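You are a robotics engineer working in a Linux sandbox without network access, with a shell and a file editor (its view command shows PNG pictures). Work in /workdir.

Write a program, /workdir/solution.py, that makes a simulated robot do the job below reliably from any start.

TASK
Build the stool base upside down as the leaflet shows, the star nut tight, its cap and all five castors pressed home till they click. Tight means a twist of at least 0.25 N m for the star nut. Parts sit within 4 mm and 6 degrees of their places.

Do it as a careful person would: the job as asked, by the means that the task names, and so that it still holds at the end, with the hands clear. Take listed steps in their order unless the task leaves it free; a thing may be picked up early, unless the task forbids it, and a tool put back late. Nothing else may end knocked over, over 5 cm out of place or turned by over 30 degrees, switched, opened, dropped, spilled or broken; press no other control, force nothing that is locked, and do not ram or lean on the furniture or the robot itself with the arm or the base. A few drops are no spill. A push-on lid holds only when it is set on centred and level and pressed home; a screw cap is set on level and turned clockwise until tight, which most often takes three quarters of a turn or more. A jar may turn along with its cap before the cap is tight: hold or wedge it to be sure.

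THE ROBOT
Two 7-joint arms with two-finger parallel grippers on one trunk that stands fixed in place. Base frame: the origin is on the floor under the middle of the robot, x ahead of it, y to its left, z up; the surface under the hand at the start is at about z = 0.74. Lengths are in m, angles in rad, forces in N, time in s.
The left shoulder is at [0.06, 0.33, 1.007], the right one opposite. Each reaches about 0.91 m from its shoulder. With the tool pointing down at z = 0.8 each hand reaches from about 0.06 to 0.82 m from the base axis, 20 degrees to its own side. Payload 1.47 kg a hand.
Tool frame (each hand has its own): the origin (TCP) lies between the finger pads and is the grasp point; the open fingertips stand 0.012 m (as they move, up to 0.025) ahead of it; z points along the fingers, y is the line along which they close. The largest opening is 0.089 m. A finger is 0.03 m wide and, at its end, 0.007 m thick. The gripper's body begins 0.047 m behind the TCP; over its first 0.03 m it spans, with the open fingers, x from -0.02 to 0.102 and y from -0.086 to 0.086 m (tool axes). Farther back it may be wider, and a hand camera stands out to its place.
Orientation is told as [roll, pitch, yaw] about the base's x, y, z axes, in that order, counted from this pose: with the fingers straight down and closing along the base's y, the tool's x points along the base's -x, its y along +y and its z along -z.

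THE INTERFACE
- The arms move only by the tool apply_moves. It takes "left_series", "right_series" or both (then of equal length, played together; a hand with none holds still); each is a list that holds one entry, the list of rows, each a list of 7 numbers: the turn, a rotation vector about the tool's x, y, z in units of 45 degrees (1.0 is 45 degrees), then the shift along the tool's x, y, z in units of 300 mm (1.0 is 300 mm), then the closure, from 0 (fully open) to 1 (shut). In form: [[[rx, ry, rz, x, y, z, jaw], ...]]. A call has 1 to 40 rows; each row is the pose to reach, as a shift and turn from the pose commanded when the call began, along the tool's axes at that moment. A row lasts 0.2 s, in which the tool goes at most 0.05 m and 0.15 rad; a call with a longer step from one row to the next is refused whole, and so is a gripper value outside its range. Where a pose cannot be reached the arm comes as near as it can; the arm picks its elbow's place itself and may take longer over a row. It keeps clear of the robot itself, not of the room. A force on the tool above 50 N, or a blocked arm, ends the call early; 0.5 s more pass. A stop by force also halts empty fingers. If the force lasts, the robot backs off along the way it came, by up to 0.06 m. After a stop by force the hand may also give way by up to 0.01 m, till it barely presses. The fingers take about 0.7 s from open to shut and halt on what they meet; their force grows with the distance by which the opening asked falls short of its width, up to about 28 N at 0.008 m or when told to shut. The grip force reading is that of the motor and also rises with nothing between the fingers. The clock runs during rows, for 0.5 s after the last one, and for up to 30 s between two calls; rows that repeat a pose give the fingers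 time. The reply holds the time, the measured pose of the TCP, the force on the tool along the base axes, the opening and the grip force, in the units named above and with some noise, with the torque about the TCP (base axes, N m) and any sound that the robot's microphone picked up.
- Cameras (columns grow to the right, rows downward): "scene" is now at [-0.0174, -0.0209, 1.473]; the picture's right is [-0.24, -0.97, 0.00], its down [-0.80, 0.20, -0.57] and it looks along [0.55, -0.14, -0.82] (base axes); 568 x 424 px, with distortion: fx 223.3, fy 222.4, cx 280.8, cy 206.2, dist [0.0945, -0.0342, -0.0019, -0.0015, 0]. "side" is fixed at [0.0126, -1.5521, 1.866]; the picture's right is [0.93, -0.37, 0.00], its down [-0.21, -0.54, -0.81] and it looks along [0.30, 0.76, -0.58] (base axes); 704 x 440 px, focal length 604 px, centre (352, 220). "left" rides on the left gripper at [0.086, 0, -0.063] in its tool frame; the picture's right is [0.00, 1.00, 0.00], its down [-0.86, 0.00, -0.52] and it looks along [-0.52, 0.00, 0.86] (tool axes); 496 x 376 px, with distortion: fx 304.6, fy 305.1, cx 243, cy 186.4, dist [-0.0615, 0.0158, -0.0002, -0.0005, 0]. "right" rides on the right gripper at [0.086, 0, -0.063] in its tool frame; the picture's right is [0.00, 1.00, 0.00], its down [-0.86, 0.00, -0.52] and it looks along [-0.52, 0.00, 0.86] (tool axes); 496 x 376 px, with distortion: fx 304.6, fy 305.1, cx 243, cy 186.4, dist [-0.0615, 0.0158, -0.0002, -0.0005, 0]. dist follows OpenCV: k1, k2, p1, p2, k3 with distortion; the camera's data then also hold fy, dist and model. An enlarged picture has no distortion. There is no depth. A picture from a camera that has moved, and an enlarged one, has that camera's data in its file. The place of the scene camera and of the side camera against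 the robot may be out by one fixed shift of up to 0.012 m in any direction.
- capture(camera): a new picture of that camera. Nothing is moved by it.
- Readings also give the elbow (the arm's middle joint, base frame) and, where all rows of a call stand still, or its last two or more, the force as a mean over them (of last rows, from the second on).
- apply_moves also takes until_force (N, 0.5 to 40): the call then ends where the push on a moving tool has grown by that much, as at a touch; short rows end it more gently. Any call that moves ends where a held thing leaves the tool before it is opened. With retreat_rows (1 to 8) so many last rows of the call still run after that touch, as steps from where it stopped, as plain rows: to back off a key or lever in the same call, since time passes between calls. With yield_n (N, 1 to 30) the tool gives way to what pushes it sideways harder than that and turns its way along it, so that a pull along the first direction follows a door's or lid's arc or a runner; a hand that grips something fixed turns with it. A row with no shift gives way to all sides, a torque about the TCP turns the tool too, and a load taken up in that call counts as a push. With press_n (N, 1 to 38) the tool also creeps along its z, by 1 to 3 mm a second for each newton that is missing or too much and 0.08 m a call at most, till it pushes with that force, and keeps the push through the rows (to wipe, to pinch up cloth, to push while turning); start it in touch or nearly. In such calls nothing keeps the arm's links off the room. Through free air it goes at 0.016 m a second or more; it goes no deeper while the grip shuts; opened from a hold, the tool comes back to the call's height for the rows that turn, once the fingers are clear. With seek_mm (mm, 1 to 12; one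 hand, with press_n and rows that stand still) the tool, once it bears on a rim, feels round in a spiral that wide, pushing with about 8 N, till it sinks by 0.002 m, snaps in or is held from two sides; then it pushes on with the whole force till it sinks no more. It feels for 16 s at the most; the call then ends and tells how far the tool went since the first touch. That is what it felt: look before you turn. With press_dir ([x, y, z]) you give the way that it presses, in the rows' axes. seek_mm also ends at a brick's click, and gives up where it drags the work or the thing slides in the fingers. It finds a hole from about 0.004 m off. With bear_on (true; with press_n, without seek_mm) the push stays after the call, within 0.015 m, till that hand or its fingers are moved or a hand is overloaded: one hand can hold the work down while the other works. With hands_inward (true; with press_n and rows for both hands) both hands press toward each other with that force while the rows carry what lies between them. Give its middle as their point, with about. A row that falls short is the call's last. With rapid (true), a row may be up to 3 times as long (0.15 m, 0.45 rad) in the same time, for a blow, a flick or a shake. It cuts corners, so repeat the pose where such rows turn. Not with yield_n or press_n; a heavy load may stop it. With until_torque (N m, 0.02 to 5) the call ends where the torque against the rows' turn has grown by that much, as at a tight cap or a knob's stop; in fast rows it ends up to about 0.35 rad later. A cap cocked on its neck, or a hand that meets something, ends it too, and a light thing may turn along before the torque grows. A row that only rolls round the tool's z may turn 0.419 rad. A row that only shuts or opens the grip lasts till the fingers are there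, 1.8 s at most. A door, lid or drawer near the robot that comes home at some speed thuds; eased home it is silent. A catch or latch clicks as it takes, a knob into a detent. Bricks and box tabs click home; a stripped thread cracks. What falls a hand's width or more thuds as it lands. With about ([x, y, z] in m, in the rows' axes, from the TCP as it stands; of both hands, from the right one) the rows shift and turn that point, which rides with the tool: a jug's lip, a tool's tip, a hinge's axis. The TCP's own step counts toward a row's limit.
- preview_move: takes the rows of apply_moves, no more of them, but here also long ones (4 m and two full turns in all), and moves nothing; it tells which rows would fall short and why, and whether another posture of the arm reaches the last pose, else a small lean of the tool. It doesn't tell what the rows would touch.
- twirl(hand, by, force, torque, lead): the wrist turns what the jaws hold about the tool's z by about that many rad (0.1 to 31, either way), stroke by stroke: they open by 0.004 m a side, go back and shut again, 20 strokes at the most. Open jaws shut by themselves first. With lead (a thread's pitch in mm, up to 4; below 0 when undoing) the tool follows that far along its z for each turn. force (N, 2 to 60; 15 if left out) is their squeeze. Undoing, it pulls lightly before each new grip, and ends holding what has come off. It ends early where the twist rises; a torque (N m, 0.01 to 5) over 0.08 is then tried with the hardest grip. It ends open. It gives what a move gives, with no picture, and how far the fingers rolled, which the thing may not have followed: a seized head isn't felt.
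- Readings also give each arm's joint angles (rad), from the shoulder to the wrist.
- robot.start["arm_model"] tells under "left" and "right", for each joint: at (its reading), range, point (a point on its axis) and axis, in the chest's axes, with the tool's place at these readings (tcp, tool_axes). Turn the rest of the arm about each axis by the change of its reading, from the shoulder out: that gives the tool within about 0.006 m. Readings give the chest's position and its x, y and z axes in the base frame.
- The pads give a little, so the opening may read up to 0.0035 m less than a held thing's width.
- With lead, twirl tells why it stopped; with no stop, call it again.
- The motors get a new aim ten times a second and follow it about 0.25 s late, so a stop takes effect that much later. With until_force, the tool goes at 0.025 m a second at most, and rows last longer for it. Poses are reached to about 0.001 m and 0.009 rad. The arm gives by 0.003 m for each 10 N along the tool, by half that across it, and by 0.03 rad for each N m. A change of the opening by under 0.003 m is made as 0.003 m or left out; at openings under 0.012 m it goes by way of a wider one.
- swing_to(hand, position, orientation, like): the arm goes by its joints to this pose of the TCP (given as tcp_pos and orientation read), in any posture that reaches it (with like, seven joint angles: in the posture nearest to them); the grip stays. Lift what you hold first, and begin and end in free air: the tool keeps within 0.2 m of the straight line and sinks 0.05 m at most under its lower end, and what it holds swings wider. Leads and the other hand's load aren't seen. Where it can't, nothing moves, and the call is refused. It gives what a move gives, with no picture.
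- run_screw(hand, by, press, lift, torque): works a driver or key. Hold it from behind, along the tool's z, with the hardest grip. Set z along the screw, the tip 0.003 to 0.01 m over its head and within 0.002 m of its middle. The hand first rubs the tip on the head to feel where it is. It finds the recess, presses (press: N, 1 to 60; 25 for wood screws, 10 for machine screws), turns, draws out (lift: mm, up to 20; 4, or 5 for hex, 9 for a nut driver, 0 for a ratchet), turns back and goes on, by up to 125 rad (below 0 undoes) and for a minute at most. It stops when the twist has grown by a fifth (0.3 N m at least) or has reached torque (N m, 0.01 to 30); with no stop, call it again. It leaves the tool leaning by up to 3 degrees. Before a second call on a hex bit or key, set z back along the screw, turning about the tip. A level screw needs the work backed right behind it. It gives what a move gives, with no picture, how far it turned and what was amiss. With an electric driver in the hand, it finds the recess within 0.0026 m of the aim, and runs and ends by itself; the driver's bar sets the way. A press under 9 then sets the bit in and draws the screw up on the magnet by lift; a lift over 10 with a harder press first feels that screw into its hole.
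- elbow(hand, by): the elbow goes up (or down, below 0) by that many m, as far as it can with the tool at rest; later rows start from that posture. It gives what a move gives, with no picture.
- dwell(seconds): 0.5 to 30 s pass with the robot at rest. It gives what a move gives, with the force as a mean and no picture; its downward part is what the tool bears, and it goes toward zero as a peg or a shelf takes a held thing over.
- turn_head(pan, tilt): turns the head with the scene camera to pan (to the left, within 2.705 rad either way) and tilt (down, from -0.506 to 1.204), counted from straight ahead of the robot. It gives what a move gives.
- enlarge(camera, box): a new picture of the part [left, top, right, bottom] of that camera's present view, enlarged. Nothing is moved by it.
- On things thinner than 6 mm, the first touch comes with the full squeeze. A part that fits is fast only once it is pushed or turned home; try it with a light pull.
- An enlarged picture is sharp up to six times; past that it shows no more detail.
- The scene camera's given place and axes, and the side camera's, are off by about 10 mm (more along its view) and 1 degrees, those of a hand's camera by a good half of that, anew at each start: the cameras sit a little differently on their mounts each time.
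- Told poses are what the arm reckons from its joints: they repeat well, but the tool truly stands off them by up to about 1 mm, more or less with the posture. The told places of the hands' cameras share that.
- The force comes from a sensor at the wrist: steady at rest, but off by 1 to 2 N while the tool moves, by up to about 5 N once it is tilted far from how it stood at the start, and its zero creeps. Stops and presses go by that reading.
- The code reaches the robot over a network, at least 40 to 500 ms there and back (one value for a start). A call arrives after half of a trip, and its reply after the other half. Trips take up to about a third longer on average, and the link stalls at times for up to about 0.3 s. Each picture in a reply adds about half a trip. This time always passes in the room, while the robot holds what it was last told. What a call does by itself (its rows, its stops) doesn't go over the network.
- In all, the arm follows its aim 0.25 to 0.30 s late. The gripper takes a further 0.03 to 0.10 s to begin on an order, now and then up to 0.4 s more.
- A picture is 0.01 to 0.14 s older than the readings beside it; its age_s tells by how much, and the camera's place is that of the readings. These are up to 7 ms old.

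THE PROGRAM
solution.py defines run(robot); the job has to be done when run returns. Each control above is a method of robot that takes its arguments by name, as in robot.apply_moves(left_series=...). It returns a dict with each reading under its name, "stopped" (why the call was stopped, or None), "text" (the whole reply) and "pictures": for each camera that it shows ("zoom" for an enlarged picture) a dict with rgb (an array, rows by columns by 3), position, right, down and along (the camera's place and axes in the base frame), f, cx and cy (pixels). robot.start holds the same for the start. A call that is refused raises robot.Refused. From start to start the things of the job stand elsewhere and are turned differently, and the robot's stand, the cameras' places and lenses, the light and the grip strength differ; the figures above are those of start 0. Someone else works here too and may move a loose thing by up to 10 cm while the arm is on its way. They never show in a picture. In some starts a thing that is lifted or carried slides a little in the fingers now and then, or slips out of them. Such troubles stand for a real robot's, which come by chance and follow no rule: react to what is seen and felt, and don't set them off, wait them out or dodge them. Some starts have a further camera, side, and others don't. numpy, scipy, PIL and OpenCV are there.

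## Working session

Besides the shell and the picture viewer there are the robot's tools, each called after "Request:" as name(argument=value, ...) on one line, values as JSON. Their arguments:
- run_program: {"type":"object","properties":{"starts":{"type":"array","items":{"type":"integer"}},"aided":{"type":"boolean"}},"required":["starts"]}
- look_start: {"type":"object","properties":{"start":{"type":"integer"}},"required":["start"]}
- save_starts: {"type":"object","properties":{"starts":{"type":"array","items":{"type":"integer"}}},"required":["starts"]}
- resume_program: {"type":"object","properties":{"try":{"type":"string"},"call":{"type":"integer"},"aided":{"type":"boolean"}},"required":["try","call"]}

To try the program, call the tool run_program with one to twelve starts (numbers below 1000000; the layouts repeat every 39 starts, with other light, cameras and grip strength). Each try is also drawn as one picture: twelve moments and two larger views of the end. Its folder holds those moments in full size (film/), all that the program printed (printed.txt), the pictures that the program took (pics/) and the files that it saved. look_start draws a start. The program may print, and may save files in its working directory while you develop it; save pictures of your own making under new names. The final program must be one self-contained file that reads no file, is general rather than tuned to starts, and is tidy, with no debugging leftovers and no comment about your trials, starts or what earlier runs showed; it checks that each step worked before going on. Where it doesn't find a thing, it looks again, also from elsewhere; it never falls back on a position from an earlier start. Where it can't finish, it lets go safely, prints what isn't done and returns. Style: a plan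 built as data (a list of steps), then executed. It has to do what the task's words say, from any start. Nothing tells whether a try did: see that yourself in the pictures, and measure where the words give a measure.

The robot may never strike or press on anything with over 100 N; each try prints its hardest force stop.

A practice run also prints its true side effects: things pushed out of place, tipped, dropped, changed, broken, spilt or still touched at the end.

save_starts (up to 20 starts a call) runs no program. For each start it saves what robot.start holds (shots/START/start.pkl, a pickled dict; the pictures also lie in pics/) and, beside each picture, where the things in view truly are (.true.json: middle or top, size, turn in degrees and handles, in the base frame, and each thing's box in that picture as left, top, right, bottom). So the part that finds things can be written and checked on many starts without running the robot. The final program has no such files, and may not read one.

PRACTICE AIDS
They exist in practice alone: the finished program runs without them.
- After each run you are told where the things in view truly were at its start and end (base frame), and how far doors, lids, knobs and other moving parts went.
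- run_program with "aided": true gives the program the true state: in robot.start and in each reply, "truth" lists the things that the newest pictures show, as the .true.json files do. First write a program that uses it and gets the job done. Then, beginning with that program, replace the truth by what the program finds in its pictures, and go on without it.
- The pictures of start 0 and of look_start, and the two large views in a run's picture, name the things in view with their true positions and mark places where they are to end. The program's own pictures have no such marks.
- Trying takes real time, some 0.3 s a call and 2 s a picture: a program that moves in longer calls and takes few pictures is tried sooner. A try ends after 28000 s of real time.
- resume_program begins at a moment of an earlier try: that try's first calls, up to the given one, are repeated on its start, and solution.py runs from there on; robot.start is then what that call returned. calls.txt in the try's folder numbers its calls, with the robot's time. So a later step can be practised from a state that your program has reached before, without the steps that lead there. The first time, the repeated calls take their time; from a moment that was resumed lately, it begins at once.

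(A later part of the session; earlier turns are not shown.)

```bash
cd /workdir/dev; cat src/35_bench.py src/40_arms.py
```

```text
# ---------------------------------------------------------------------------------------------- bench

CELL = 2 * MM
GRID_ORIGIN = np.array([0.10, -0.90])
GRID = GRID_ORIGIN + CELL * np.stack(np.mgrid[:520, :830], -1)
UPRIGHT, UPSIDE_DOWN = np.eye(4), turn(X, np.pi)
LEG_YAWS = np.add.outer([0, 180], [-4, -2, 0, 2, 4]).ravel() * DEG
PEG_SEAT = 18.3 * MM        # how high the washer lies on its peg
ON_SIDE, ON_OTHER_SIDE = turn(X, 90 * DEG), turn(X, -90 * DEG)


@dataclass(eq=False)
class Kind:
    """A sort of thing: how it looks from above, and the ways it can rest on a level top."""
    name: str
    shape: Shape
    count: int
    colour: str
    patch: tuple            # length and width of its colour patch, in mm; one number for a disc
    patch_height: float
    rests: tuple = (UPRIGHT,)
    period: float = 360     # it looks the same after this turn about its z, in degrees (0: after any)
    tilts: tuple = (0,)     # it is let go at one of these angles about its x, best first, and falls into a rest
    loose: bool = True      # one of the job's parts, which the hands may move

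    @property
    def middle(self):
        """The middle of its bulk: on the axis of a round thing, between the wheels of a castor."""
        return self.shape.middle * ((0, 0, 0) if self.name == "castor" else (1, 1, 1) if self.period == 360 else Z)

    def resting(self, rest, x, y, level, yaw=0.0):
        """The pose in one of its rests, with its middle over x, y."""
        pose = turn(Z, yaw) @ rest
        middle = carry(pose, self.middle)
        return grounded(self.shape, shift(x - middle[0], y - middle[1]) @ pose, level)

    def yaws(self, rest, step):
        period = self.period if abs(rest[2, 2]) > 0.99 else 360
        return np.arange(0, max(period, 1), step) * DEG

    def any_way(self, pose):
        """Turns that cover the ways in which a thing may lean on something; a leg keeps the heading of this pose."""
        if self.name == "leg":
            return [turn(Z, heading(pose[:3, 0]) + yaw) @ turn(Y, pitch * DEG) @ turn(X, roll * DEG)
                    for yaw in LEG_YAWS[::2] for pitch in range(-24, 25, 8) for roll in range(0, 360, 20)]
        heights = np.linspace(1, -1, 130)
        around = np.sqrt(1 - heights ** 2) * np.exp(2.4j * np.arange(len(heights)))
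        return [swing(Z, up) @ turn(Z, yaw) for up in np.column_stack([around.real, around.imag, heights])
                for yaw in self.yaws(UPRIGHT, 18)]


KINDS = {kind.name: kind for kind in [
    Kind("leaflet", LEAFLET, 1, "grey", (80, 420), 0.0, loose=False),
    Kind("hub", HUB, 1, "grey", (112,), 0.038, period=72),
    Kind("plate", PLATE, 1, "grey", (106,), 0.005, (UPRIGHT, UPSIDE_DOWN), period=0),
    Kind("leg", LEG, 5, "dark", (172, 24), 0.026, (UPRIGHT, ON_SIDE, ON_OTHER_SIDE, UPSIDE_DOWN), tilts=(0, 31, 90, 121)),
    Kind("castor", CASTOR, 5, "grey", (48,), 0.040, (ON_SIDE, ON_OTHER_SIDE), tilts=(90,)),
    Kind("nut", NUT, 1, "red", (38,), 0.014, (UPRIGHT, UPSIDE_DOWN), period=72),
    Kind("washer", WASHER, 1, "yellow", (28,), 0.020, period=0),
    Kind("cap", CAP, 1, "yellow", (16,), 0.012, (UPRIGHT, UPSIDE_DOWN, ON_SIDE), period=0, tilts=(0, 25, 90)),
    Kind("block", BLOCK, 1, "wood", (210, 160), 0.028, loose=False),
    Kind("peg board", PEG_BOARD, 1, "wood", (190, 56), 0.008, loose=False)]}


@dataclass(eq=False)
class Thing:
    kind: Kind
    pose: np.ndarray
    score: float = np.inf       # how well it matched the pictures of the whole bench
    sure: bool = False          # its pose is known well enough to take hold of it
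    place: np.ndarray = None    # its pose in the hub's frame, once it is fitted
    clicked: bool = False       # it was heard to click, or has had the firmest push
    home: bool = False          # it is all the way down, tight or clicked

    @property
    def name(self):
        return self.kind.name

    @property
    def free(self):
        return self.kind.loose and self.place is None

    @property
    def lies_well(self):
        """Whether it lies in the rest from which it is fitted: a castor on its side, all else upright."""
        up = self.pose[2, :3]
        return (abs(up[1]) if self.name == "castor" else up[2]) > np.cos(6 * DEG)

    @property
    def body(self):
        return self.kind.shape, self.pose

    @property
    def middle(self):
        return carry(self.pose, self.kind.middle)


def cells(points):
    """Grid indices of points."""
    index = np.round((np.asarray(points)[..., :2] - GRID_ORIGIN) / CELL).astype(int)
    return np.clip(index[..., 0], 0, GRID.shape[0] - 1), np.clip(index[..., 1], 0, GRID.shape[1] - 1)


def footprint(bodies, grow=0.0):
    mask = np.zeros(GRID.shape[:2], np.uint8)
    for shape, pose in bodies:
        for solid in shape.solids:
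            cv2.fillConvexPoly(mask, cv2.convexHull(np.column_stack(cells(carry(pose, solid))[::-1])), 1)
    return grown(mask, round(grow / CELL)) > 0


def room_in(mask):
    """How far each cell lies from the nearest one outside the mask."""
    return cv2.distanceTransform(mask.astype(np.uint8), cv2.DIST_L2, 5) * CELL


def relief(bodies, level):
    """The height of the top of the bodies over each cell of the grid."""
    heights = np.full(GRID.shape[:2], level, np.float32)
    for shape, pose in bodies:
        under = footprint([(shape, pose)])
        origins = carry(inv(pose), np.insert(GRID[under], 2, 2.0, 1))
        heights[under] = np.maximum(heights[under], 2.0 - shape.entry(origins, -pose[2:3, :3], -0.5 * MM))
    return heights


def evidence(views, colour, height, hidden_by=(), finger_margin=6):
    """For each cell, the share of the views that show this colour at its height; steep views count most."""
    votes, weights = np.zeros((2, *GRID.shape[:2]), np.float32)
    for view in views:
        pixels = view.project(np.dstack([GRID, np.broadcast_to(height, votes.shape)]))
        clear = ~(view.covered([view.fingers], finger_margin) | view.covered(hidden_by, 3 * MM * view.focal / 0.4))
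        slant = length(GRID - view.pose[:2, 3]) / (view.pose[2, 3] - height)
        weight = sampled(clear.astype(np.float32), pixels) / (1 + slant ** 2) ** 3
        votes += weight * sampled(view.colours[colour].astype(np.float32), pixels)
        weights += weight
    return votes / (weights + 0.003)


def patch_kernel(patch, yaw):
    """Weights that answer with 1 to a patch of this size and heading that stands free."""
    half = np.array(patch) / 2
    span = int((length(half) + 12) * MM / CELL)
    offsets = np.stack(np.mgrid[-span:span + 1, -span:span + 1], -1) * CELL / MM @ turn(Z, yaw)[:2, :2]
    outside = length(offsets) - half[0] if len(patch) == 1 else (np.abs(offsets) - half).max(-1)
    inner, ring = outside <= 0, (outside > 3) & (outside < 11)
    return (inner / inner.sum() - 0.7 * ring / ring.sum()).astype(np.float32)


def patches(votes, patch, count, allowed):
    """The places (x, y, heading, score) where the votes form such a patch, best first."""
    yaws = np.arange(0, 180, 3 if len(patch) == 2 else 180) * DEG
    scores, headings = np.full(votes.shape, -1, np.float32), np.zeros(votes.shape)
    for yaw in yaws:
        score = cv2.filter2D(votes, -1, patch_kernel(patch, yaw), borderType=cv2.BORDER_CONSTANT)
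        headings[score > scores] = yaw
        scores = np.maximum(scores, score)
    scores[~allowed] = -1
    found = []
    while len(found) < count and scores.max() > 0.3:
        best = np.unravel_index(scores.argmax(), scores.shape)
        found.append((*GRID[best], headings[best], scores[best]))
        offsets = np.abs((GRID - GRID[best]) @ turn(Z, headings[best])[:2, :2]) / MM
        scores[(offsets[..., 0] < 0.85 * patch[0]) & (offsets[..., 1] < patch[-1])] = -1
    return found


def learn_bench_hue(views, level):
    """The commonest hue in front of the robot."""
    pixels = np.stack(np.meshgrid(np.arange(0, views[0].size[0], 4), np.arange(0, views[0].size[1] * 2 // 3, 4)), -1)
    hues = []
    for view in views:
        ahead = (np.abs(view.on_plane(pixels, level)[..., :2] - [0.56, -0.08]) < [0.18, 0.45]).all(-1)
        hues.append(view.hue()[0][pixels[..., 1], pixels[..., 0]][ahead])
    hues = np.vstack(hues)
    hue = np.median(hues, 0)
    for radius in (0.1, 0.06, 0.04, 0.04):
        hue = hues[length(hues - hue) < radius].mean(0)
    return hue


def facing(views, point, count=3):
    """Those of the views that show a point best."""
    def slant(view):
        pixel = view.project(point)
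        column, row = np.clip(pixel, 0, view.size - 1).astype(int)
        hidden = not view.shows(pixel, 12) or view.covered([view.fingers], 20)[row, column]
        return length(unit(point - view.pose[:3, 3])[:2]) + 0.5 * (not view.shows(pixel, 45)) + 10 * hidden

    ranked = sorted(views, key=slant)
    return ranked[:1] + [view for view in ranked[1:count] if slant(view) < 10]


class Bench:
    """The bench top and what is on it."""

    def __init__(self, level):
        self.level = level
        self.top = np.ones(GRID.shape[:2], bool)
        self.things = []
        self.bad_grips = []     # tool poses in which taking hold of something failed

    def all(self, name):
        return [thing for thing in self.things if thing.name == name]

    def fitted(self, name):
        return [thing for thing in self.assembly() if thing.name == name]

    @property
    def hub(self):
        if not self.all("hub"):
            raise Trouble("the hub was not found")
        return self.all("hub")[0]

    def assembly(self):
        """The hub and what is fitted to it."""
        return [thing for thing in self.things if thing.place is not None]

    def move_assembly(self, pose):
        for thing in self.assembly():
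            thing.pose = pose @ thing.place

    def bodies(self, *but):
        return [thing.body for thing in self.things if thing not in but]

    def find_top(self, views, finger_margin):
        bare = evidence(views, "bench", self.level, finger_margin=finger_margin) > 0.4
        bare = cv2.morphologyEx(bare.astype(np.uint8), cv2.MORPH_OPEN, np.ones((5, 5), np.uint8))
        _, labels, stats, _ = cv2.connectedComponentsWithStats(bare)
        largest = np.argwhere(labels == 1 + stats[1:, cv2.CC_STAT_AREA].argmax())[:, ::-1].astype(np.int32)
        corners = cv2.boxPoints(cv2.minAreaRect(largest)).round().astype(np.int32)
        self.top = cv2.fillConvexPoly(np.zeros_like(bare), corners, 1) > 0

    def find_leaflet(self, views, finger_margin):
        """The leaflet's foot is a long straight border with bare bench before it and none behind."""
        covered = 1 - evidence(views, "bench", self.level, finger_margin=finger_margin)
        span = int(0.24 / CELL)
        offsets = np.stack(np.mgrid[-span:span + 1, -span:span + 1], -1) * CELL
        best = (0.0, None)
        for yaw in np.arange(-30, 31, 1.5) * DEG:
            depth, side = (offsets @ turn(Z, yaw)[:2, :2]).transpose(2, 0, 1)
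            foot = (depth > 0) & (depth < 0.03) & (np.abs(side) < 0.21)
            before = (depth > -0.02) & (depth < 0.02) & (np.abs(side) < 0.23) & ~foot
            scores = cv2.filter2D(covered, -1, (foot / foot.sum() - before / before.sum()).astype(np.float32))
            scores[~self.inside(0.05)] = 0
            if scores.max() > best[0]:
                x, y = GRID[np.unravel_index(scores.argmax(), scores.shape)]
                best = scores.max(), shift(x, y, self.level) @ turn(Z, yaw)
        return [Thing(KINDS["leaflet"], best[1])] if best[0] > 0.5 else []

    def supports(self, x, y, *but):
        """The levels on which a thing at x, y may rest: the bench, and whatever else lies there."""
        near = [thing.body for thing in self.things if thing not in but and thing.name != "leaflet"
                and length(thing.middle[:2] - [x, y]) < thing.kind.shape.radius + 0.012]
        heights = relief(near, self.level)[length(GRID - [x, y]) < 0.012]
        top = np.percentile(heights, 70)
        return [self.level] + [top] * int(top > self.level + 2 * MM)

    def guesses(self, kind, x, y, *but, yaws=None):
        """Poses for a thing seen at x, y: in each of its rests, on each support."""
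        levels = self.supports(x, y, *but) + [self.level + PEG_SEAT] * (kind.name == "washer")
        return [kind.resting(rest, x, y, level, yaw) for rest in kind.rests for level in levels
                for yaw in (kind.yaws(rest, 8) if yaws is None else yaws)]

    def find(self, kind, views, mirages=(), calibrated=True):
        """Adds the things of a kind that the views show, as many as are missing, but none at these mirages."""
        missing, margin = kind.count - len(self.all(kind.name)), 8 if calibrated else 25
        if missing < 1:
            return
        if kind.name == "leaflet":
            self.things += self.find_leaflet(views, margin)
            return
        known = [thing for thing in self.things if thing.kind.colour != "wood" or kind.colour == "wood"]
        bright = kind.colour in ("red", "yellow")
        heights = relief([thing.body for thing in self.assembly() if bright], self.level) + kind.patch_height
        hidden_by = [thing.body for thing in known if not bright or thing.kind.colour == kind.colour]
        votes = evidence(views, kind.colour, heights, hidden_by, margin)
        allowed = self.inside(0.004) & ~footprint([thing.body for thing in mirages if thing.kind is kind])
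        found = []
        for x, y, yaw, score in patches(votes, kind.patch, missing + 2 * kind.loose, allowed):
            if not kind.loose:
                found.append(Thing(kind, kind.resting(UPRIGHT, x, y, self.level, yaw), score))
                continue
            yaws = yaw + LEG_YAWS if kind.name == "leg" else None
            near = facing(views, np.array([x, y, heights[cells([x, y])]]), 3 if calibrated else 1)
            pose, agreement = locate(alone(kind.shape), self.guesses(kind, x, y, yaws=yaws), near,
                                     0.012 if calibrated else 0.04, RESTING if calibrated else LEVEL,
                                     [thing.body for thing in known])
            score += agreement * (3 if kind.name == "hub" else 1) - 0.25
            plain = kind.name == "leg" and tilt_of(pose) < 1 * DEG and agreement > 0.55 and score > 1.0
            found.append(Thing(kind, pose, score, sure=plain))
            debug("found", kind.name, found[-1].middle.round(4), round(score, 2), round(agreement, 2), round(tilt_of(pose) / DEG))
        for thing in sorted(found, key=lambda thing: -thing.score):
            rivals = [other for other in self.all(kind.name) if length(other.middle - thing.middle) < 0.03]
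            if thing.score > 0.4 and not rivals and len(self.all(kind.name)) < kind.count:
                self.things.append(thing)

    def inside(self, margin):
        """The cells that lie this far inside the edge of the bench top."""
        return room_in(self.top) > margin


def calibrate(views, poses, level):
    """The mount error of a camera, and the hub's true pose, from the poses in which its views show the hub."""
    marks = np.array([[0, 0, 38], [50, 0, 38], [-50, 0, 38], [0, 50, 38], [0, -50, 38]]) * MM
    seen = [carry(inv(view.pose) @ pose, marks) for view, pose in zip(views, poses)]

    def unpack(values):
        return nudged(np.eye(4), values[:6]), shift(*values[6:9]) @ turn(Z, values[9])

    def misses(values):
        error, hub = unpack(values)
        rows = []
        for view, points in zip(views, seen):
            miss = carry(inv(view.told @ error) @ hub, marks) - points
            distance, ray = length(points[0]), unit(points[0])
            rows.append((miss - 0.7 * np.outer(miss @ ray, ray)).ravel() / (0.15 * MM + 0.001 * distance))
        return np.concatenate(rows + [values[:3] / 0.012, values[3:6] / (1.2 * DEG), [(values[8] - level) / 0.004]])

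    start = np.concatenate([np.zeros(6), poses[-1][:3, 3], [heading(poses[-1][:3, 0])]])
    values = least_squares(misses, start, loss="soft_l1", x_scale=0.01).x
    worst = np.sqrt((misses(values)[:-7].reshape(len(views), -1) ** 2).mean(1))
    return *unpack(values), worst


# ----------------------------------------------------------------------------------------------- arms

FINGERS_DOWN = turn(Y, np.pi)
EASY_POSTURE = np.array([0.5, 0.3, -0.15, 1.5, 0.0, 1.2, 0.0])
POSTURE_WEIGHT = np.array([0.0, 0.0, 1.0, 0.0, 0.25, 0.0, 0.0])


class Chain:
    """The joints of one arm; works on many postures at once."""

    def __init__(self, start, hand):
        model = start["arm_model"][hand]
        chest = frame(start["chest position"], *np.array(start["chest axes"]))
        self.zero = np.array(model["at"])
        self.low, self.high = np.array(model["range"]).T
        self.points = carry(chest, model["point"])
        self.axes = unit(np.array(model["axis"]) @ chest[:3, :3].T)
        self.tool = chest @ frame(model["tcp"], *np.array(model["tool_axes"]))
        self.tool[:3, :3] = Rotation.from_matrix(self.tool[:3, :3]).as_matrix()

    def forward(self, joints):
        """Tool poses, and a point and the direction of each joint's axis."""
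        poses = np.tile(np.eye(4), (len(joints), 1, 1))
        points, axes = [], []
        for point, axis, angles in zip(self.points, self.axes, (joints - self.zero).T):
            points.append(poses[:, :3, :3] @ point + poses[:, :3, 3])
            axes.append(poses[:, :3, :3] @ axis)
            link = np.tile(np.eye(4), (len(joints), 1, 1))
            link[:, :3, :3] = Rotation.from_rotvec(angles[:, None] * axis).as_matrix()
            link[:, :3, 3] = point - link[:, :3, :3] @ point
            poses = poses @ link
        return poses @ self.tool, np.stack(points, 1), np.stack(axes, 1)

    def links(self, joints):
        """Points along the forearm and the wrist in each posture."""
        _, points, _ = self.forward(joints)
        shares = np.linspace(0, 1, 5)[:, None]
        return np.concatenate([points[:, None, a] * (1 - shares) + points[:, None, b] * shares
                               for a, b in ((3, 5), (5, 6))], 1)

    def descend(self, goals, joints, rounds, margin):
        """Damped least squares from the given postures; tells which of them arrive."""
        for k in range(rounds + 1):
            poses, points, axes = self.forward(joints)
            error = np.hstack([goals[:, :3, 3] - poses[:, :3, 3],
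                               0.25 * rotvec(goals[:, :3, :3] @ poses[:, :3, :3].transpose(0, 2, 1))])
            if k == rounds:
                return joints, length(error) < 1.5 * MM
            jacobian = np.concatenate([np.cross(axes, poses[:, None, :3, 3] - points), 0.25 * axes], 2)
            if 2 * k > rounds:      # joints that have run into their stops are left there
                jacobian *= (np.minimum(joints - self.low, self.high - joints) > margin + 1e-6)[..., None]
            ease = 0.3 * POSTURE_WEIGHT * (EASY_POSTURE - joints) * (k < rounds - 5)
            error -= np.einsum("nji,nj->ni", jacobian, ease)
            square = jacobian.transpose(0, 2, 1) @ jacobian + 4e-4 * np.eye(6)
            step = ease + (jacobian @ np.linalg.solve(square, error[..., None]))[..., 0]
            step *= np.minimum(1, 0.6 / (np.abs(step).max(1, keepdims=True) + 1e-9))
            joints = np.clip(joints + step, self.low + margin, self.high - margin)

    def solve(self, goals):
        """The easiest posture for each goal, and its strain (infinite where it is out of reach)."""
        goals = np.asarray(goals)
        seeds = np.tile(EASY_POSTURE, (3 * len(goals), 1))
        seeds[:, 6] = np.tile([-2.1, 0.0, 2.1], len(goals))
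        joints, arrived = self.descend(np.repeat(goals, 3, 0), seeds, 24, 0.12)
        strain = np.where(arrived, self.strain(joints), np.inf).reshape(-1, 3)
        best = np.arange(len(goals)), strain.argmin(1)
        return joints.reshape(-1, 3, 7)[best], strain[best]

    def strain(self, joints):
        """Grows near the joints' stops, with a stretched or twisted arm and with the wrist bent back or at the trunk."""
        room = np.minimum(joints - self.low, self.high - joints)
        cramped = (np.clip(1 - room / 0.5, 0, 1) ** 2).sum(1)
        stretched = np.clip(1 - (joints[:, 3] - 0.4) / 0.6, 0, 2) ** 2
        twisted = (POSTURE_WEIGHT * (joints - EASY_POSTURE) ** 2).sum(1)
        hugged = np.clip((0.36 - length(self.forward(joints)[1][:, 5, :2])) / 0.1, 0, 2) ** 2
        bent_back = np.clip((0.3 - joints[:, 5]) / 0.5, 0, 1)
        return cramped + 2 * stretched + 0.3 * twisted + 3 * hugged + bent_back
```

```bash
cd /workdir/dev; cat src/45_hands.py
```

```text
WIDEST = 0.0889
CRUISE = 0.105      # a hand crosses the bench at least this high over it
LOW_CRUISE = (0.06, 0.08)       # or this high with a load, if the way is plainly free: what slips then falls less far


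@lru_cache(maxsize=None)
def hand_points(gap_mm):
    """Points on the fingers at this opening, and on the rest of the hand, in the tool's frame."""
    solids = finger_solids(gap_mm * MM)
    fingers = Shape(solids[:2] + solids[3:5]).skin(3.5 * MM)
    return fingers, np.vstack([Shape([solids[2], solids[5]]).skin(8 * MM), Shape(HAND_SOLIDS).skin(14 * MM)])


@lru_cache(maxsize=None)
def skin_of(shape):
    return shape.skin(5 * MM)


def tool_at(position, yaw, lean=0.0):
    """A tool pose with the camera on the side of yaw; lean tips the fingers from straight down toward that side."""
    return shift(*position) @ turn(Z, yaw + np.pi) @ FINGERS_DOWN @ turn(Y, lean)


def camera_on(point, distance, yaw, lean):
    """The tool pose that aims its camera at a point."""
    tool = tool_at([0, 0, 0], yaw, lean)
    camera = tool @ CAMERA_MOUNT
    return shift(*np.asarray(point) - distance * camera[:3, 2] - camera[:3, 3]) @ tool


class Terrain:
    """Heights over the bench, as they are and spread sideways, for telling what a hand would meet."""
    SPREADS = (0, 2, 4, 6, 10, 24, 64)

    def __init__(self, bench, *but, extra=()):
        self.bad_grips, self.level = bench.bad_grips, bench.level
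        heights = relief([*bench.bodies(*but), *extra], bench.level)
        for leaflet in bench.all("leaflet"):
            heights[GRID[..., 0] > carry(leaflet.pose, LEAFLET.corners)[:, 0].max()] = 2.0
        self.maps = {spread: grown(heights, spread * MM / CELL) if spread < 20 else
                     cv2.dilate(heights, np.ones((spread + 1,) * 2, np.uint8)) for spread in self.SPREADS}

    def headroom(self, poses, points, spreads):
        """For each spread and pose, how high the lowest of the points is over the terrain."""
        poses = np.asarray(poses, np.float32)
        moved = points.astype(np.float32) @ poses[:, :3, :3].transpose(0, 2, 1) + poses[:, None, :3, 3]
        index = cells(moved)
        return np.array([(moved[..., 2] - self.maps[spread][index]).min(1) for spread in spreads])

    def crowding(self, poses, gaps):
        """A cost for the hand in each pose, with its fingers at all these openings; infinite where it collides."""
        fingers, rest = (np.vstack(points) for points in zip(*(hand_points(round(gap / MM)) for gap in gaps)))
        tight = self.headroom(poses, fingers, (2, 4, 6, 10)) < 0.7 * MM
        near = self.headroom(poses, rest, (4, 10, 24))
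        cost = np.array([2.0, 0.6, 0.25]) @ tight[1:] + 0.8 * (near[1] < 8 * MM) + 0.2 * (near[2] < 12 * MM)
        return np.where(tight[0] | (near[0] < 4 * MM), np.inf, cost)

    def arm_clear(self, chain, joints):
        """Whether forearm and wrist stay off the terrain in each posture."""
        links = chain.links(joints)
        return (links[..., 2] - 0.06 > self.maps[64][cells(links)]).all(1)


class Arm:
    """One arm with its gripper and camera."""

    def __init__(self, robot, name, readings):
        self.robot, self.name, self.readings = robot, name, readings
        self.side = 1 if name == "left" else -1
        self.chain, self.lens = Chain(robot.start, name), Lens()
        self.pose = self.told_pose()
        self.note_mount(robot.start["pictures"][name])
        self.jaw = 0.0
        self.sounds = ""
        self.load, self.hold = None, None       # the thing in the fingers, and its pose in the tool's frame
        self.rest = tool_at([0.28, 0.56 * self.side, 1.06], 0.3 * self.side, 20 * DEG)

    def read(self, key):
        return np.array(self.readings[f"{self.name}_{key}"])

    @property
    def gap(self):
        return float(self.read("finger_gap"))

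    def told_pose(self):
        pose = shift(*self.read("tcp_pos"))
        pose[:3, :3] = Rotation.from_euler("xyz", self.read("orientation")).as_matrix()
        return pose @ FINGERS_DOWN

    def note_mount(self, picture):
        self.lens.offsets.append(difference(self.told_pose() @ CAMERA_MOUNT, camera_pose(picture)))

    def ask(self, control, **arguments):
        try:
            reply = getattr(self.robot, control)(**arguments)
        except self.robot.Refused as refusal:
            raise Refusal(f"the robot refused {control}: {refusal}") from refusal
        self.sounds += str(reply.get("heard") or "")
        return reply

    def now_at(self, pose):
        self.pose = pose
        if self.load:
            self.load.pose = pose @ self.hold

    def call(self, control, goal=None, **arguments):
        """Runs a control that moves.  The pose asked for is kept as the tool's pose if the tool got there."""
        gap, reply = self.gap, self.ask(control, **arguments)
        self.readings.update(reply)
        told = self.told_pose()
        miss = np.ones(6) if goal is None or reply["stopped"] else difference(goal, told)
        self.now_at(goal if length(miss[:3]) < 1.3 * MM and length(miss[3:]) < 0.015 else told)
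        debug_call(self, control, arguments, reply)
        if self.load and self.jaw == 1 and (self.gap < 0.75 * gap or "left the tool" in str(reply["stopped"])):
            name, self.load = self.load.name, None
            raise Trouble(f"the {name} slipped out of the fingers")
        return reply

    def move(self, goal, stride=0.04, settle=1, **options):
        """A straight move, at so many metres a row."""
        step = difference(self.pose, goal)
        count = int(np.clip(np.ceil(max(length(step[:3]) / stride, length(step[3:]) / 0.12)), 1, 40 - settle))
        scale = np.concatenate([step[3:] / (45 * DEG), step[:3] / 0.3])
        rows = [[*(scale * min(k / count, 1)).tolist(), self.jaw] for k in range(1, count + settle + 1)]
        return self.call("apply_moves", goal, **{f"{self.name}_series": [rows]}, **options)

    def glide(self, goal, stride=0.04, settle=1):
        """A straight move through free air."""
        for _ in range(2):
            stopped = self.move(goal, stride, settle)["stopped"]
            if stopped:
                break
            if apart(self.pose, goal) < 4 * MM:
                return
        raise Trouble(f"the {self.name} hand did not get where it was sent ({stopped or 'out of reach'})")

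    def set_gap(self, gap):
        self.jaw = float(np.clip(1 - gap / WIDEST, 0, 1))
        return self.move(self.pose)

    def open_wide(self):
        if self.gap < WIDEST - 4 * MM:
            self.set_gap(WIDEST)

    def press(self, force, rows):
        """Pushes straight down with this force; the arm gives more along the tool than across it."""
        self.move(self.pose, settle=rows, press_n=force, press_dir=unit(-self.pose[2, :3] * [1, 1, 1.7]).tolist())

    def seek(self):
        """Feels round for a way down."""
        self.move(self.pose, settle=4, press_n=12, press_dir=(-self.pose[2, :3]).tolist(), seek_mm=4)

    @property
    def clicked(self):
        return "click" in self.sounds or "snap" in self.sounds

    def look(self, point=None, radius=0.0):
        """A picture, enlarged about a point so that it still shows a radius round it."""
        start = self.robot.start["pictures"][self.name]
        size = np.array(start["rgb"].shape[1::-1], float)
        corner, extent = np.zeros(2), size
        if point is not None:
            local = carry(inv(self.pose @ self.lens.mount @ self.lens.error), point)
            depth = max(local[2], 0.03)
            extent = size * np.clip(2 * start["f"] * radius / depth / size[1], 0.25, 1)
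            corner = np.clip([start["cx"], start["cy"]] + start["f"] * local[:2] / depth - extent / 2, 0, size - extent)
        reply = self.ask("enlarge", camera=self.name, box=np.concatenate([corner, corner + extent]).round().tolist())
        self.note_mount(reply["pictures"]["zoom"])
        view = View(reply["pictures"]["zoom"], self.lens, self.gap)
        debug_look(self, view, reply)
        self.now_at(view.tool)
        return view

    def bulk(self):
        """Points on the hand and its load, in the tool's frame."""
        points = list(hand_points(round(self.gap / MM / 4) * 4))
        return np.vstack(points + ([carry(self.hold, skin_of(self.load.kind.shape))] if self.load else []))

    def reach(self, goals, terrain, rise=0.0):
        """The posture and the strain for each goal, which the hand is to leave again by this rise."""
        goals = np.asarray(goals)
        joints, strain = self.chain.solve(goals)
        strain[~terrain.arm_clear(self.chain, joints)] = np.inf
        if rise:
            exits = goals.copy()
            exits[:, :3, 3] += rise * way_out(goals)
            above, arrived = self.chain.descend(exits, joints, 10, 0.08)
            strain = np.where(arrived, np.maximum(strain, self.chain.strain(above)), np.inf)
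        return joints, strain

    def swing(self, goal, joints, splits=4):
        """Goes to a goal by the joints; a swing that the robot refuses is made in halves."""
        angles = Rotation.from_matrix((goal @ FINGERS_DOWN)[:3, :3]).as_euler("xyz")
        try:
            reply = self.call("swing_to", hand=self.name, position=goal[:3, 3].tolist(),
                              orientation=angles.tolist(), like=joints.tolist())
        except Refusal:
            debug("refused", splits, self.read("joint angles"), joints)
            if not splits:
                raise
            half = (self.read("joint angles") + joints) / 2
            self.swing(self.chain.forward(half[None])[0][0], half, splits - 1)
            return self.swing(goal, joints, splits - 1)
        if reply["stopped"] or apart(self.pose, goal) > 6 * MM:
            raise Trouble(f"the {self.name} arm did not swing through ({reply['stopped']})")

    def unwind(self):
        """Rolls the wrist away from the end of its range."""
        angle = self.read("joint angles")[6]
        excess = angle - np.clip(angle, self.chain.low[6] + 0.6, self.chain.high[6] - 0.6)
        if excess:
            self.move(self.pose @ turn(Z, -excess * self.chain.axes[6] @ self.chain.tool[:3, 2]))

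    def risen(self, pose, posture, height):
        """The pose and posture over a pose that put hand and load this high, drawn in if the arm is stretched."""
        rise = max(0.0, height - carry(pose, self.bulk())[:, 2].min())
        inward = unit((self.chain.points[0] - pose[:3, 3]) * [1, 1, 0])
        poses = np.array([shift(*rise * (Z + share * inward)) @ pose for share in (0, 0.4, 0.8)])
        postures, arrived = self.chain.descend(poses, np.tile(posture, (3, 1)), 10, 0.0)
        return (poses[arrived.argmax()], postures[arrived.argmax()]) if arrived.any() else None

    def way_to(self, goal, posture, detour, height, terrain):
        """Stops (pose, posture) on a way that crosses at this height; none if it does not keep off the terrain."""
        stops = [self.risen(self.pose, self.read("joint angles"), terrain.level + height),
                 *((pose, self.chain.solve([pose])[0][0]) for pose in detour),
                 self.risen(goal, posture, terrain.level + height)]
        if not all(stops):
            return []
        way = np.vstack([np.linspace(a, b, 30) for (_, a), (_, b) in zip(stops[:-1], stops[1:])])
        room = terrain.headroom(self.chain.forward(way)[0], self.bulk(), (24,))[0]
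        needed = 0.018 if height < CRUISE else min(0.012, room[0] - 0.002, room[-1] - 0.002)
        return stops if room.min() > needed and terrain.arm_clear(self.chain, way[2:-2]).all() else []

    def travel(self, goal, terrain):
        """Up, across by the joints and down to a goal."""
        postures, strain = self.chain.solve([goal])
        if np.isinf(strain[0]):
            raise Trouble(f"the {self.name} hand cannot reach its goal")
        detours = [[]] + [[tool_at([0.42, y * self.side, 1.08], yaw)] for y in (0.3, 0.1) for yaw in (0.0, 1.6, -1.6)]
        low_ways = [([], height) for height in LOW_CRUISE if self.load]
        for detour, height in low_ways + list(itertools.product(detours, CRUISE + np.array([0.0, 0.04, 0.09]))):
            stops = self.way_to(goal, postures[0], detour, height, terrain)
            if not stops:
                continue
            if self.load: debug("carry", height, len(detour))
            if apart(stops[0][0], self.pose) > 2 * MM:
                self.glide(stops[0][0], 0.03, 0)
            try:
                for stop in stops[1:]:
                    self.swing(*stop)
            except Refusal:
                continue
            if apart(goal, self.pose) > 3 * MM:
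                self.glide(goal, 0.03)
            return
        raise Trouble(f"no free way for the {self.name} hand")
```

```bash
cd /workdir/dev; cat src/50_plan.py
```

```text
# ------------------------------------------------------------------------------------------- planning

SLOTS = [turn(Z, 72 * DEG * k) @ shift(0.120) for k in range(5)]
STACK = {"plate": 38 * MM, "washer": 51 * MM, "nut": 53.5 * MM, "cap": 68.5 * MM}
SOCKET = np.array([75, 0, 30]) * MM
STEM_ROOT = np.array([17, 0, -33]) * MM
# The point with which each part enters the assembly, and how far it then sinks.
MOUTH = {"leg": np.array([-80, 0, 7]) * MM, "castor": np.array([17, 0, -53]) * MM, **dict.fromkeys(STACK, np.zeros(3))}
ENTRY = {"leg": 31 * MM, "castor": 20 * MM, **{name: 76 * MM - height for name, height in STACK.items()}}
TURNING_HAND = Shape([drum(112, 0, 420)])       # the space that a hand sweeps as it turns the nut
SAFE_MARGIN = 0.12          # loads are carried and set down this far inside the bench's edge, where they can be
MOST_LEAN = 62 * DEG        # of the fingers, from straight down
SHORT_DROP = 7 * MM         # a thing that is set down tilted may fall this far, as the fingers meet the bench first
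WASHER_DROP = 0.01          # the fingertips reach under the washer, so it is let go up to this high over its seat


def spun_like(place, pose, pivot):
    """A place, turned about the upright line through a pivot so that it heads like a pose."""
    return turned_at(place, turn(Z, rotvec(pose @ inv(place))[2]), carry(place, pivot))


def places_for(name, bench):
    """The poses, in the hub's frame, that the next part of a kind may take."""
    fitted = bench.fitted(name)
    if name == "leg":
        return [slot for slot in SLOTS if all(apart(slot, leg.place) > 0.05 for leg in fitted)]
    if name == "castor":
        sockets = [carry(leg.place, SOCKET) for leg in bench.all("leg")]
        return [shift(*socket) @ turn(Z, yaw) @ shift(*-STEM_ROOT) for socket in sockets
                for yaw in np.arange(0, 360, 20) * DEG
                if all(length(carry(castor.place, STEM_ROOT) - socket) > 0.05 for castor in fitted)]
    return [shift(z=STACK[name]) @ turn(Z, yaw) for yaw in np.arange(0, 360, 20) * DEG]


def home_place(thing):
    """The place of a fitted part once it is all the way down."""
    name, mouth = thing.name, MOUTH[thing.name]
    height = {"leg": 0.0, "castor": SOCKET[2] - STEM_ROOT[2], **STACK}[name] + mouth[2]
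    return lifted(thing.place, height - carry(thing.place, mouth)[2])


def pinches(thing):
    """Ways to pinch a thing, in its frame and in mm: middle, closing line, width, points of contact, cost."""
    def patch(u, us, v, vs):
        return np.array([a * u + b * v for a in us for b in vs])

    name, up = thing.name, thing.pose[2, :3]
    if name == "leg":
        found = []
        for x in (-40, -28, -15, 0, 15, 30, 42):
            width, height, cost, along = 29 - 0.063 * x, 31.3 - 0.0965 * x, abs(x + 20) / 50, range(-14, 15, 4)
            found += [([x, 0, height - 5.8 if up[2] > 0 else 7], Y, width, patch(X, along, Z, range(-8, 6, 2)), cost),
                      ([x, 11 * np.sign(up[1]), height / 2], Z, height, patch(X, along, Y, range(-3, 4)), cost)]
        return found
    if name == "castor":
        found = [([0, 0, 0], Y, 47, patch(X, range(-12, 13, 4), Z, range(-12, 13, 4)), 0.2)] * int(abs(up[1]) < 0.7)
        for angle in np.arange(0, 180, 15) * DEG:
            line = turn(Y, angle)[:3, 0]
            for offset in (0, 8 * np.sign(up[1])):
                found.append(([0, offset, 0], line, 51, patch(Y, np.arange(-21, 22, 3) - offset, X, [0]),
                              0.02 * abs(offset)))
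        return found
    width, low, high = {"hub": (10, 50, 75), "plate": (40, 3, 13), "washer": (30, 0, 2), "nut": (42, 6, 14),
                        "cap": (18, 0, 8.7)}[name]
    contact = patch(Z, np.linspace(low - high, high - low, 9) / 2, X, [0])
    if name == "nut":
        return [(turn(Z, a)[:3, 0] * 1.1 + [0, 0, 10], turn(Z, a)[:3, 0], width,
                 patch(Z, range(-4, 5), turn(Z, a)[:3, 1], [-9, 9]), 0.0) for a in np.arange(0, 360, 72) * DEG]
    level = heading(np.cross(up, Z)) if abs(up[2]) < 0.99 else 0.0
    return [([0, 0, (low + high) / 2], turn(Z, level + a)[:3, 0], width, contact, 0.0)
            for a in np.arange(0, 180, 20) * DEG]


@dataclass
class Grasp:
    tool: np.ndarray        # the tool's pose in the thing's frame
    width: float
    opening: float
    cost: float


def hand_poses(thing, middle, line, width, contact):
    """Tool poses, in a thing's frame, that lay the pads on a pinch; their costs, and which are much alike."""
    up = thing.pose[2, :3]
    down = unit(line * (line @ up) - up)
    if thing.kind.period < 360 and abs(up[2]) > 0.7:
        down = -np.sign(up[2]) * Z
    tools, costs, sorts = [], [], []
    for sign, lean in itertools.product((1, -1), (0, 15, -15, 30, -30, 45, -45, 55, -55)):
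        axes = frame(np.multiply(middle, MM), np.cross(sign * line, down), sign * line, down) @ turn(Y, lean * DEG)
        local = contact @ axes[:3, :3]
        for depth, side in itertools.product((0, 1, 2, 3.5, 5, 8, 12, 17), (0, 6, -6, 9, -9, 12, -12) if lean else (0,)):
            held = ((local[:, 2] < depth - 0.5) & (np.abs(local[:, 0] + side) < 14.5)).mean()
            if held > (0.2 if thing.name == "washer" else 0.35) and depth < local[:, 2].max() + 7:
                tools.append(axes @ shift(-side * MM, 0, depth * MM - finger_reach(width * MM)))
                costs.append(2 * (1 - held) + 0.02 * abs(side) + 0.4 / (depth + 1))
                sorts.append((sign, lean, depth, side) if thing.name == "cap" else (sign, lean))
    return np.array(tools), np.array(costs), sorts


def grasps(thing, terrain):
    """The grasps of a thing that are clear of it and of all else, also on the hand's way to them."""
    found, own = [], Terrain(Bench(0.0))
    for middle, line, width, contact, cost in pinches(thing):
        slope = abs(line @ thing.pose[2, :3])
        if slope > 0.73:
            continue
        tools, costs, sorts = hand_poses(thing, middle, line, width, contact)
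        if not len(tools):
            continue
        poses = thing.pose @ tools
        squared = turned_at(thing.pose, swing(way_out(poses[0]), Z), thing.middle)
        own.maps[0] = relief([(thing.kind.shape, squared)], 0.0)
        best, openings = np.full(len(tools), np.inf), np.zeros(len(tools))
        for spare, extra in ((14, 0.0), (7, 0.5)):
            gaps = (width + 5) * MM, (width + spare) * MM
            fingers = np.vstack([points for gap in gaps for points in hand_points(round(gap / MM))])
            crowding = extra + terrain.crowding(poses, gaps)
            if slope > 0.1:
                crowding = np.maximum(crowding, terrain.crowding(shift(*0.025 * way_out(poses[0])) @ poses, gaps))
            crowding[own.headroom(squared @ tools, fingers, (0,))[0] < 0.5 * MM] = np.inf
            openings[crowding < best] = gaps[1]
            best = np.minimum(best, crowding)
        for bad in terrain.bad_grips:
            best += 3 * ((length(poses[:, :3, 3] - bad[:3, 3]) < 0.025) & (np.abs(poses[:, :3, 1] @ bad[:3, 1]) > 0.9))
        costs, taken = costs + best + cost + 3 * slope, set()
        for k in np.argsort(costs):
            if np.isfinite(costs[k]) and sorts[k] not in taken:
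                taken.add(sorts[k])
                found.append(Grasp(tools[k], width * MM, openings[k], costs[k]))
    return found


def rolled(options, leg, terrain):
    """Grasps over a leg's edges, for where it lies too far off for the hand to stand square over it."""
    found = [Grasp(turned_at(grasp.tool, turn(X, roll * DEG), carry(grasp.tool, [0, 0, 0.015])),
                   grasp.width + 0.14 * abs(roll) * MM, grasp.width + 26 * MM, grasp.cost + abs(roll) / 8)
             for grasp in options for roll in (10, -10, 17, -17, 24, -24)]
    return [grasp for grasp in found
            if np.isfinite(terrain.crowding([leg.pose @ grasp.tool], (grasp.width + 5 * MM, grasp.opening))[0])]


def lean_of(tools):
    """The angle between the fingers and straight down."""
    return np.arccos(np.clip(-tools[..., 2, 2], -1, 1))


def fitting_cost(name, grasp):
    """How ill a grasp suits the fitting of a part; infinite where it will not do."""
    lean = lean_of(grasp.tool)
    if name == "leg":
        slot_off_view = np.arccos(unit(carry(inv(grasp.tool @ CAMERA_MOUNT), [-0.085, 0, 0]))[2]) - 26 * DEG
        unfit = lean > 35 * DEG or grasp.tool[0, 0] > 0 or slot_off_view > 15 * DEG
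        return np.inf if unfit else 2 * lean + 5 * max(slot_off_view, 0)
    if name == "castor":
        sight = unit(carry(grasp.tool, CAMERA_MOUNT[:3, 3]) - MOUTH[name])
        beside_stem = MOUTH[name] + 6 * MM * unit(sight * [1, 1, 0]) + 8 * MM * Z
        hidden = np.isfinite(CASTOR.entry(beside_stem[None], sight[None], -1 * MM)[0]) or sight[2] < 0.2
        return np.inf if lean > 62 * DEG or hidden else 1.2 * lean + 3 * abs(grasp.tool[2, 1])
    if name == "cap" and carry(grasp.tool, hand_points(18)[0])[:, 2].min() < 1.5 * MM:
        return np.inf
    return np.inf if lean > {"nut": 1, "cap": 17}.get(name, 32) * DEG else 3 * lean


@dataclass
class Transfer:
    arm: Arm
    thing: Thing
    grasp: Grasp
    goal: int       # index into the goals that were offered
    cost: float


def plan_transfer(arms, thing, goals, terrain, fitting, goal_costs=0.0):
    """The best hand, grasp and goal for taking a thing to one of some poses, or None."""
    if not len(goals):
        return None
    options = [replace(grasp, cost=grasp.cost + (fitting_cost(thing.name, grasp) if fitting else 0))
               for grasp in grasps(thing, terrain)]
    options = [grasp for grasp in options if np.isfinite(grasp.cost)]
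    goals = shift(z=WASHER_DROP * (thing.name == "washer")) @ np.asarray(goals)
    best = best_transfer(arms, thing, options, goals, goal_costs, terrain)
    if best is None and thing.name == "leg" and not fitting:
        return best_transfer(arms, thing, rolled(options, thing, terrain), goals, goal_costs, terrain)
    return best


def best_transfer(arms, thing, options, goals, goal_costs, terrain):
    best = None
    for arm in arms if options else []:
        picks = thing.pose @ np.array([grasp.tool for grasp in options])
        costs = arm.reach(picks, terrain, CRUISE)[1] + [grasp.cost for grasp in options] + 0.6 * lean_of(picks)
        pairs = []
        for k in np.argsort(costs):
            if np.isinf(costs[k]) or len({pair[1] for pair in pairs}) == 40:
                break
            places = goals @ options[k].tool
            usable = np.flatnonzero(lean_of(places) < MOST_LEAN)[:300]
            if len(usable):
                gaps = options[k].width, options[k].width + 8 * MM
                total = costs[k] + (0.6 * lean_of(places) + goal_costs)[usable] + terrain.crowding(places[usable], gaps)
                pairs += [(cost, k, goal) for cost, goal in zip(total, usable) if np.isfinite(cost)]
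        pairs.sort()
        for start in range(0, min(len(pairs), 600), 150):
            batch = pairs[start:start + 150]
            if best and batch[0][0] >= best.cost:
                break
            strains = arm.reach([goals[goal] @ options[k].tool for _, k, goal in batch], terrain, CRUISE)[1]
            for (cost, k, goal), strain in zip(batch, strains):
                if cost + strain < (best.cost if best else np.inf):
                    best = Transfer(arm, thing, options[k], goal, cost + strain)
    return best


def plan_tightening(bench, arms):
    """The hand that is to turn the nut and the side of its camera; the leg that the other holds, and how."""
    hub, terrain = bench.hub.pose, Terrain(bench)
    holds = []
    for leg in bench.all("leg"):
        around = Terrain(bench, leg, extra=[(TURNING_HAND, hub)])
        holds += [(leg, grasp) for grasp in grasps(leg, around) if grasp.tool[0, 3] > 0.025]
    yaws = np.arange(0, 360, 30) * DEG
    choices = []
    for turner, holder in (arms, arms[::-1]) if holds else []:
        joints, strain = turner.reach([tool_at(hub[:3, 3] + 0.085 * Z, yaw) for yaw in yaws], terrain, 0.05)
        postures, costs = holder.reach([leg.pose @ grasp.tool for leg, grasp in holds], terrain, CRUISE)
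        turning = turner.chain.links(joints)[strain.argmin()]
        between = length(holder.chain.links(postures)[:, :, None] - turning).min((1, 2))
        costs += strain.min() + [grasp.cost + lean_of(grasp.tool) for _, grasp in holds] + 30 * np.clip(0.26 - between, 0, 1)
        choices.append((costs.min(), turner, yaws[strain.argmin()], *holds[costs.argmin()]))
        debug("tightening", turner.name, costs.min(), between[costs.argmin()], lean_of(choices[-1][-1].tool) / DEG)
    cost, *choice = min(choices, key=lambda item: item[0], default=(np.inf,))
    if np.isinf(cost):
        raise Trouble("there is no way to hold the base and turn the nut")
    return choice


def star_points():
    """Points along the finished base, in the hub's frame, and the room that each needs round it."""
    radii = np.array([60, 75, 90, 105, 120, 135, 150, 165, 180, 195])
    rooms = np.array([24, 36, 38, 38, 38, 30, 22, 20, 20, 22])
    points = np.vstack([[0, 0, 0], *fivefold([np.outer(radii, X)])])
    return points * MM, np.concatenate([[68], np.tile(rooms, 5)]) * MM


def in_the_way(bench, pose, hub_only=False):
    """The loose parts that lie where a base with its hub in this pose is to be built."""
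    points, rooms = star_points()
    count = 1 if hub_only else None

    def hinders(thing):
        if (room_in(~footprint([thing.body]))[cells(carry(pose, points[:count]))] < rooms[:count] - 5 * MM).any():
            return True
        hemmed_in = not hub_only and thing.name != "leg" and length((thing.middle - pose[:3, 3])[:2]) < 0.22
        return hemmed_in and not grasps(thing, Terrain(Bench(bench.level), extra=finished_base(pose)))

    return [thing for thing in bench.things if thing.free and thing.name != "hub" and hinders(thing)]


def choose_site(bench, arms):
    """Where to build: on the bench, within reach, off the fixtures, with the least to clear away."""
    points, rooms = star_points()
    hub = bench.hub.pose
    x, y, yaw = np.mgrid[0.34:0.70:0.01, -0.24:0.24:0.01, 0:72 * DEG:4 * DEG].reshape(3, -1)
    x, y, yaw = np.append(x, hub[0, 3]), np.append(y, hub[1, 3]), np.append(yaw, heading(hub[:3, 0]))
    spots = (x + 1j * y)[:, None] + np.exp(1j * yaw)[:, None] * (points[:, 0] + 1j * points[:, 1])
    index = cells(np.stack([spots.real, spots.imag], -1))
    cost = np.where(np.arange(len(x)) < len(x) - 1, 1.2, 0.0)
    cost += 100 * np.clip(0.03 - room_in(bench.top)[index].min(1), 0, 1) + 50 * (room_in(bench.top)[index].min(1) < 0.012)
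    for arm in arms:
        stretch = np.abs(spots - complex(*arm.chain.points[0, :2]))
        cost += 25 * np.clip(stretch[:, 0] - 0.57, 0, 1) + 10 * np.clip(0.3 - stretch.min(1), 0, 1)
    for thing in bench.things:
        if thing is bench.hub:
            continue
        spare = (room_in(~footprint([thing.body]))[index] - rooms).min(1)
        if thing.kind.loose:
            under_hub = room_in(~footprint([thing.body]))[index[0][:, 0], index[1][:, 0]] < rooms[0]
            cost += np.where(under_hub | (thing.name != "leg"), 1.0, 0.3) * (spare < 0)
        else:
            wanted = 0.05 if thing.name == "leaflet" else 0.01
            cost += 50 * (spare < -4 * MM) + 1.0 * np.clip(1 - spare / wanted, 0, 2)
    best = cost.argmin()
    debug("site", x[best], y[best], yaw[best] / DEG, cost[best], "stay", cost[-1])
    return shift(x[best], y[best], bench.level) @ turn(Z, yaw[best])


def finished_base(site):
    """The bodies of the hub, its legs and the plate as they will stand."""
    return [(HUB, site), (PLATE, lifted(site, STACK["plate"]))] + [(LEG, site @ slot) for slot in SLOTS]


def spare_places(bench, arms, thing, site):
    """Roomy poses within easy reach in which a thing may be set aside, and their costs: the best way up first."""
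    kind = thing.kind
    taken = footprint(bench.bodies(thing))
    if site is not None:
        taken |= footprint(finished_base(site), 0.012) | (length(GRID - site[:2, 3]) < 0.15)
    on_top = room_in(bench.top)
    room = np.minimum(room_in(~taken), on_top + 0.02) * (on_top > 0.015)
    shoulders = np.array([arm.chain.points[0, :2] for arm in arms])
    stretch = np.clip(np.min([np.abs(length(GRID - shoulder) - 0.45) for shoulder in shoulders], 0) - 0.08, 0, 1)
    merit = np.minimum(room, kind.shape.radius + 0.05) - 0.5 * stretch - 0.05 * length(GRID - thing.middle[:2])
    merit -= 0.2 * np.clip(SAFE_MARGIN - on_top, 0, 1) + (on_top < 0.04)
    spots = []
    for _ in range(14):
        spots.append(np.unravel_index(merit.argmax(), merit.shape))
        merit[length(GRID - GRID[spots[-1]]) < 0.07] = -np.inf
    spins = np.arange(0, 360 if kind.period else 180, kind.period or 20) * DEG
    ways = [[turn(X, sign * tilt * DEG) @ turn(Z, spin) for sign in (1, -1) for spin in spins] if tilt else [UPRIGHT]
            for tilt in kind.tilts if tilt == kind.tilts[0] or (tilt + 20) * DEG < tilt_of(thing.pose)]
    for rests in ways + [[thing.pose]]:
        poses, costs = [], []
        for spot, rest, yaw in itertools.product(spots, rests, np.arange(0, 360, 30) * DEG):
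            pose = kind.resting(rest, *GRID[spot], bench.level + SHORT_DROP * (rest is not UPRIGHT), yaw)
            spare = room[cells(carry(pose, skin_of(kind.shape)))].min()
            if spare > 0.008:
                outward = unit(GRID[spot] - shoulders[length(shoulders - GRID[spot]).argmin()])
                poses.append(pose)
                costs.append(2.5 * max(1 - spare / 0.05, 0) + 12 * stretch[spot] + 0.8 * pose[:2, 2] @ outward
                             + length(GRID[spot] - thing.middle[:2]))
        if poses:
            yield np.array(poses), np.array(costs)
```

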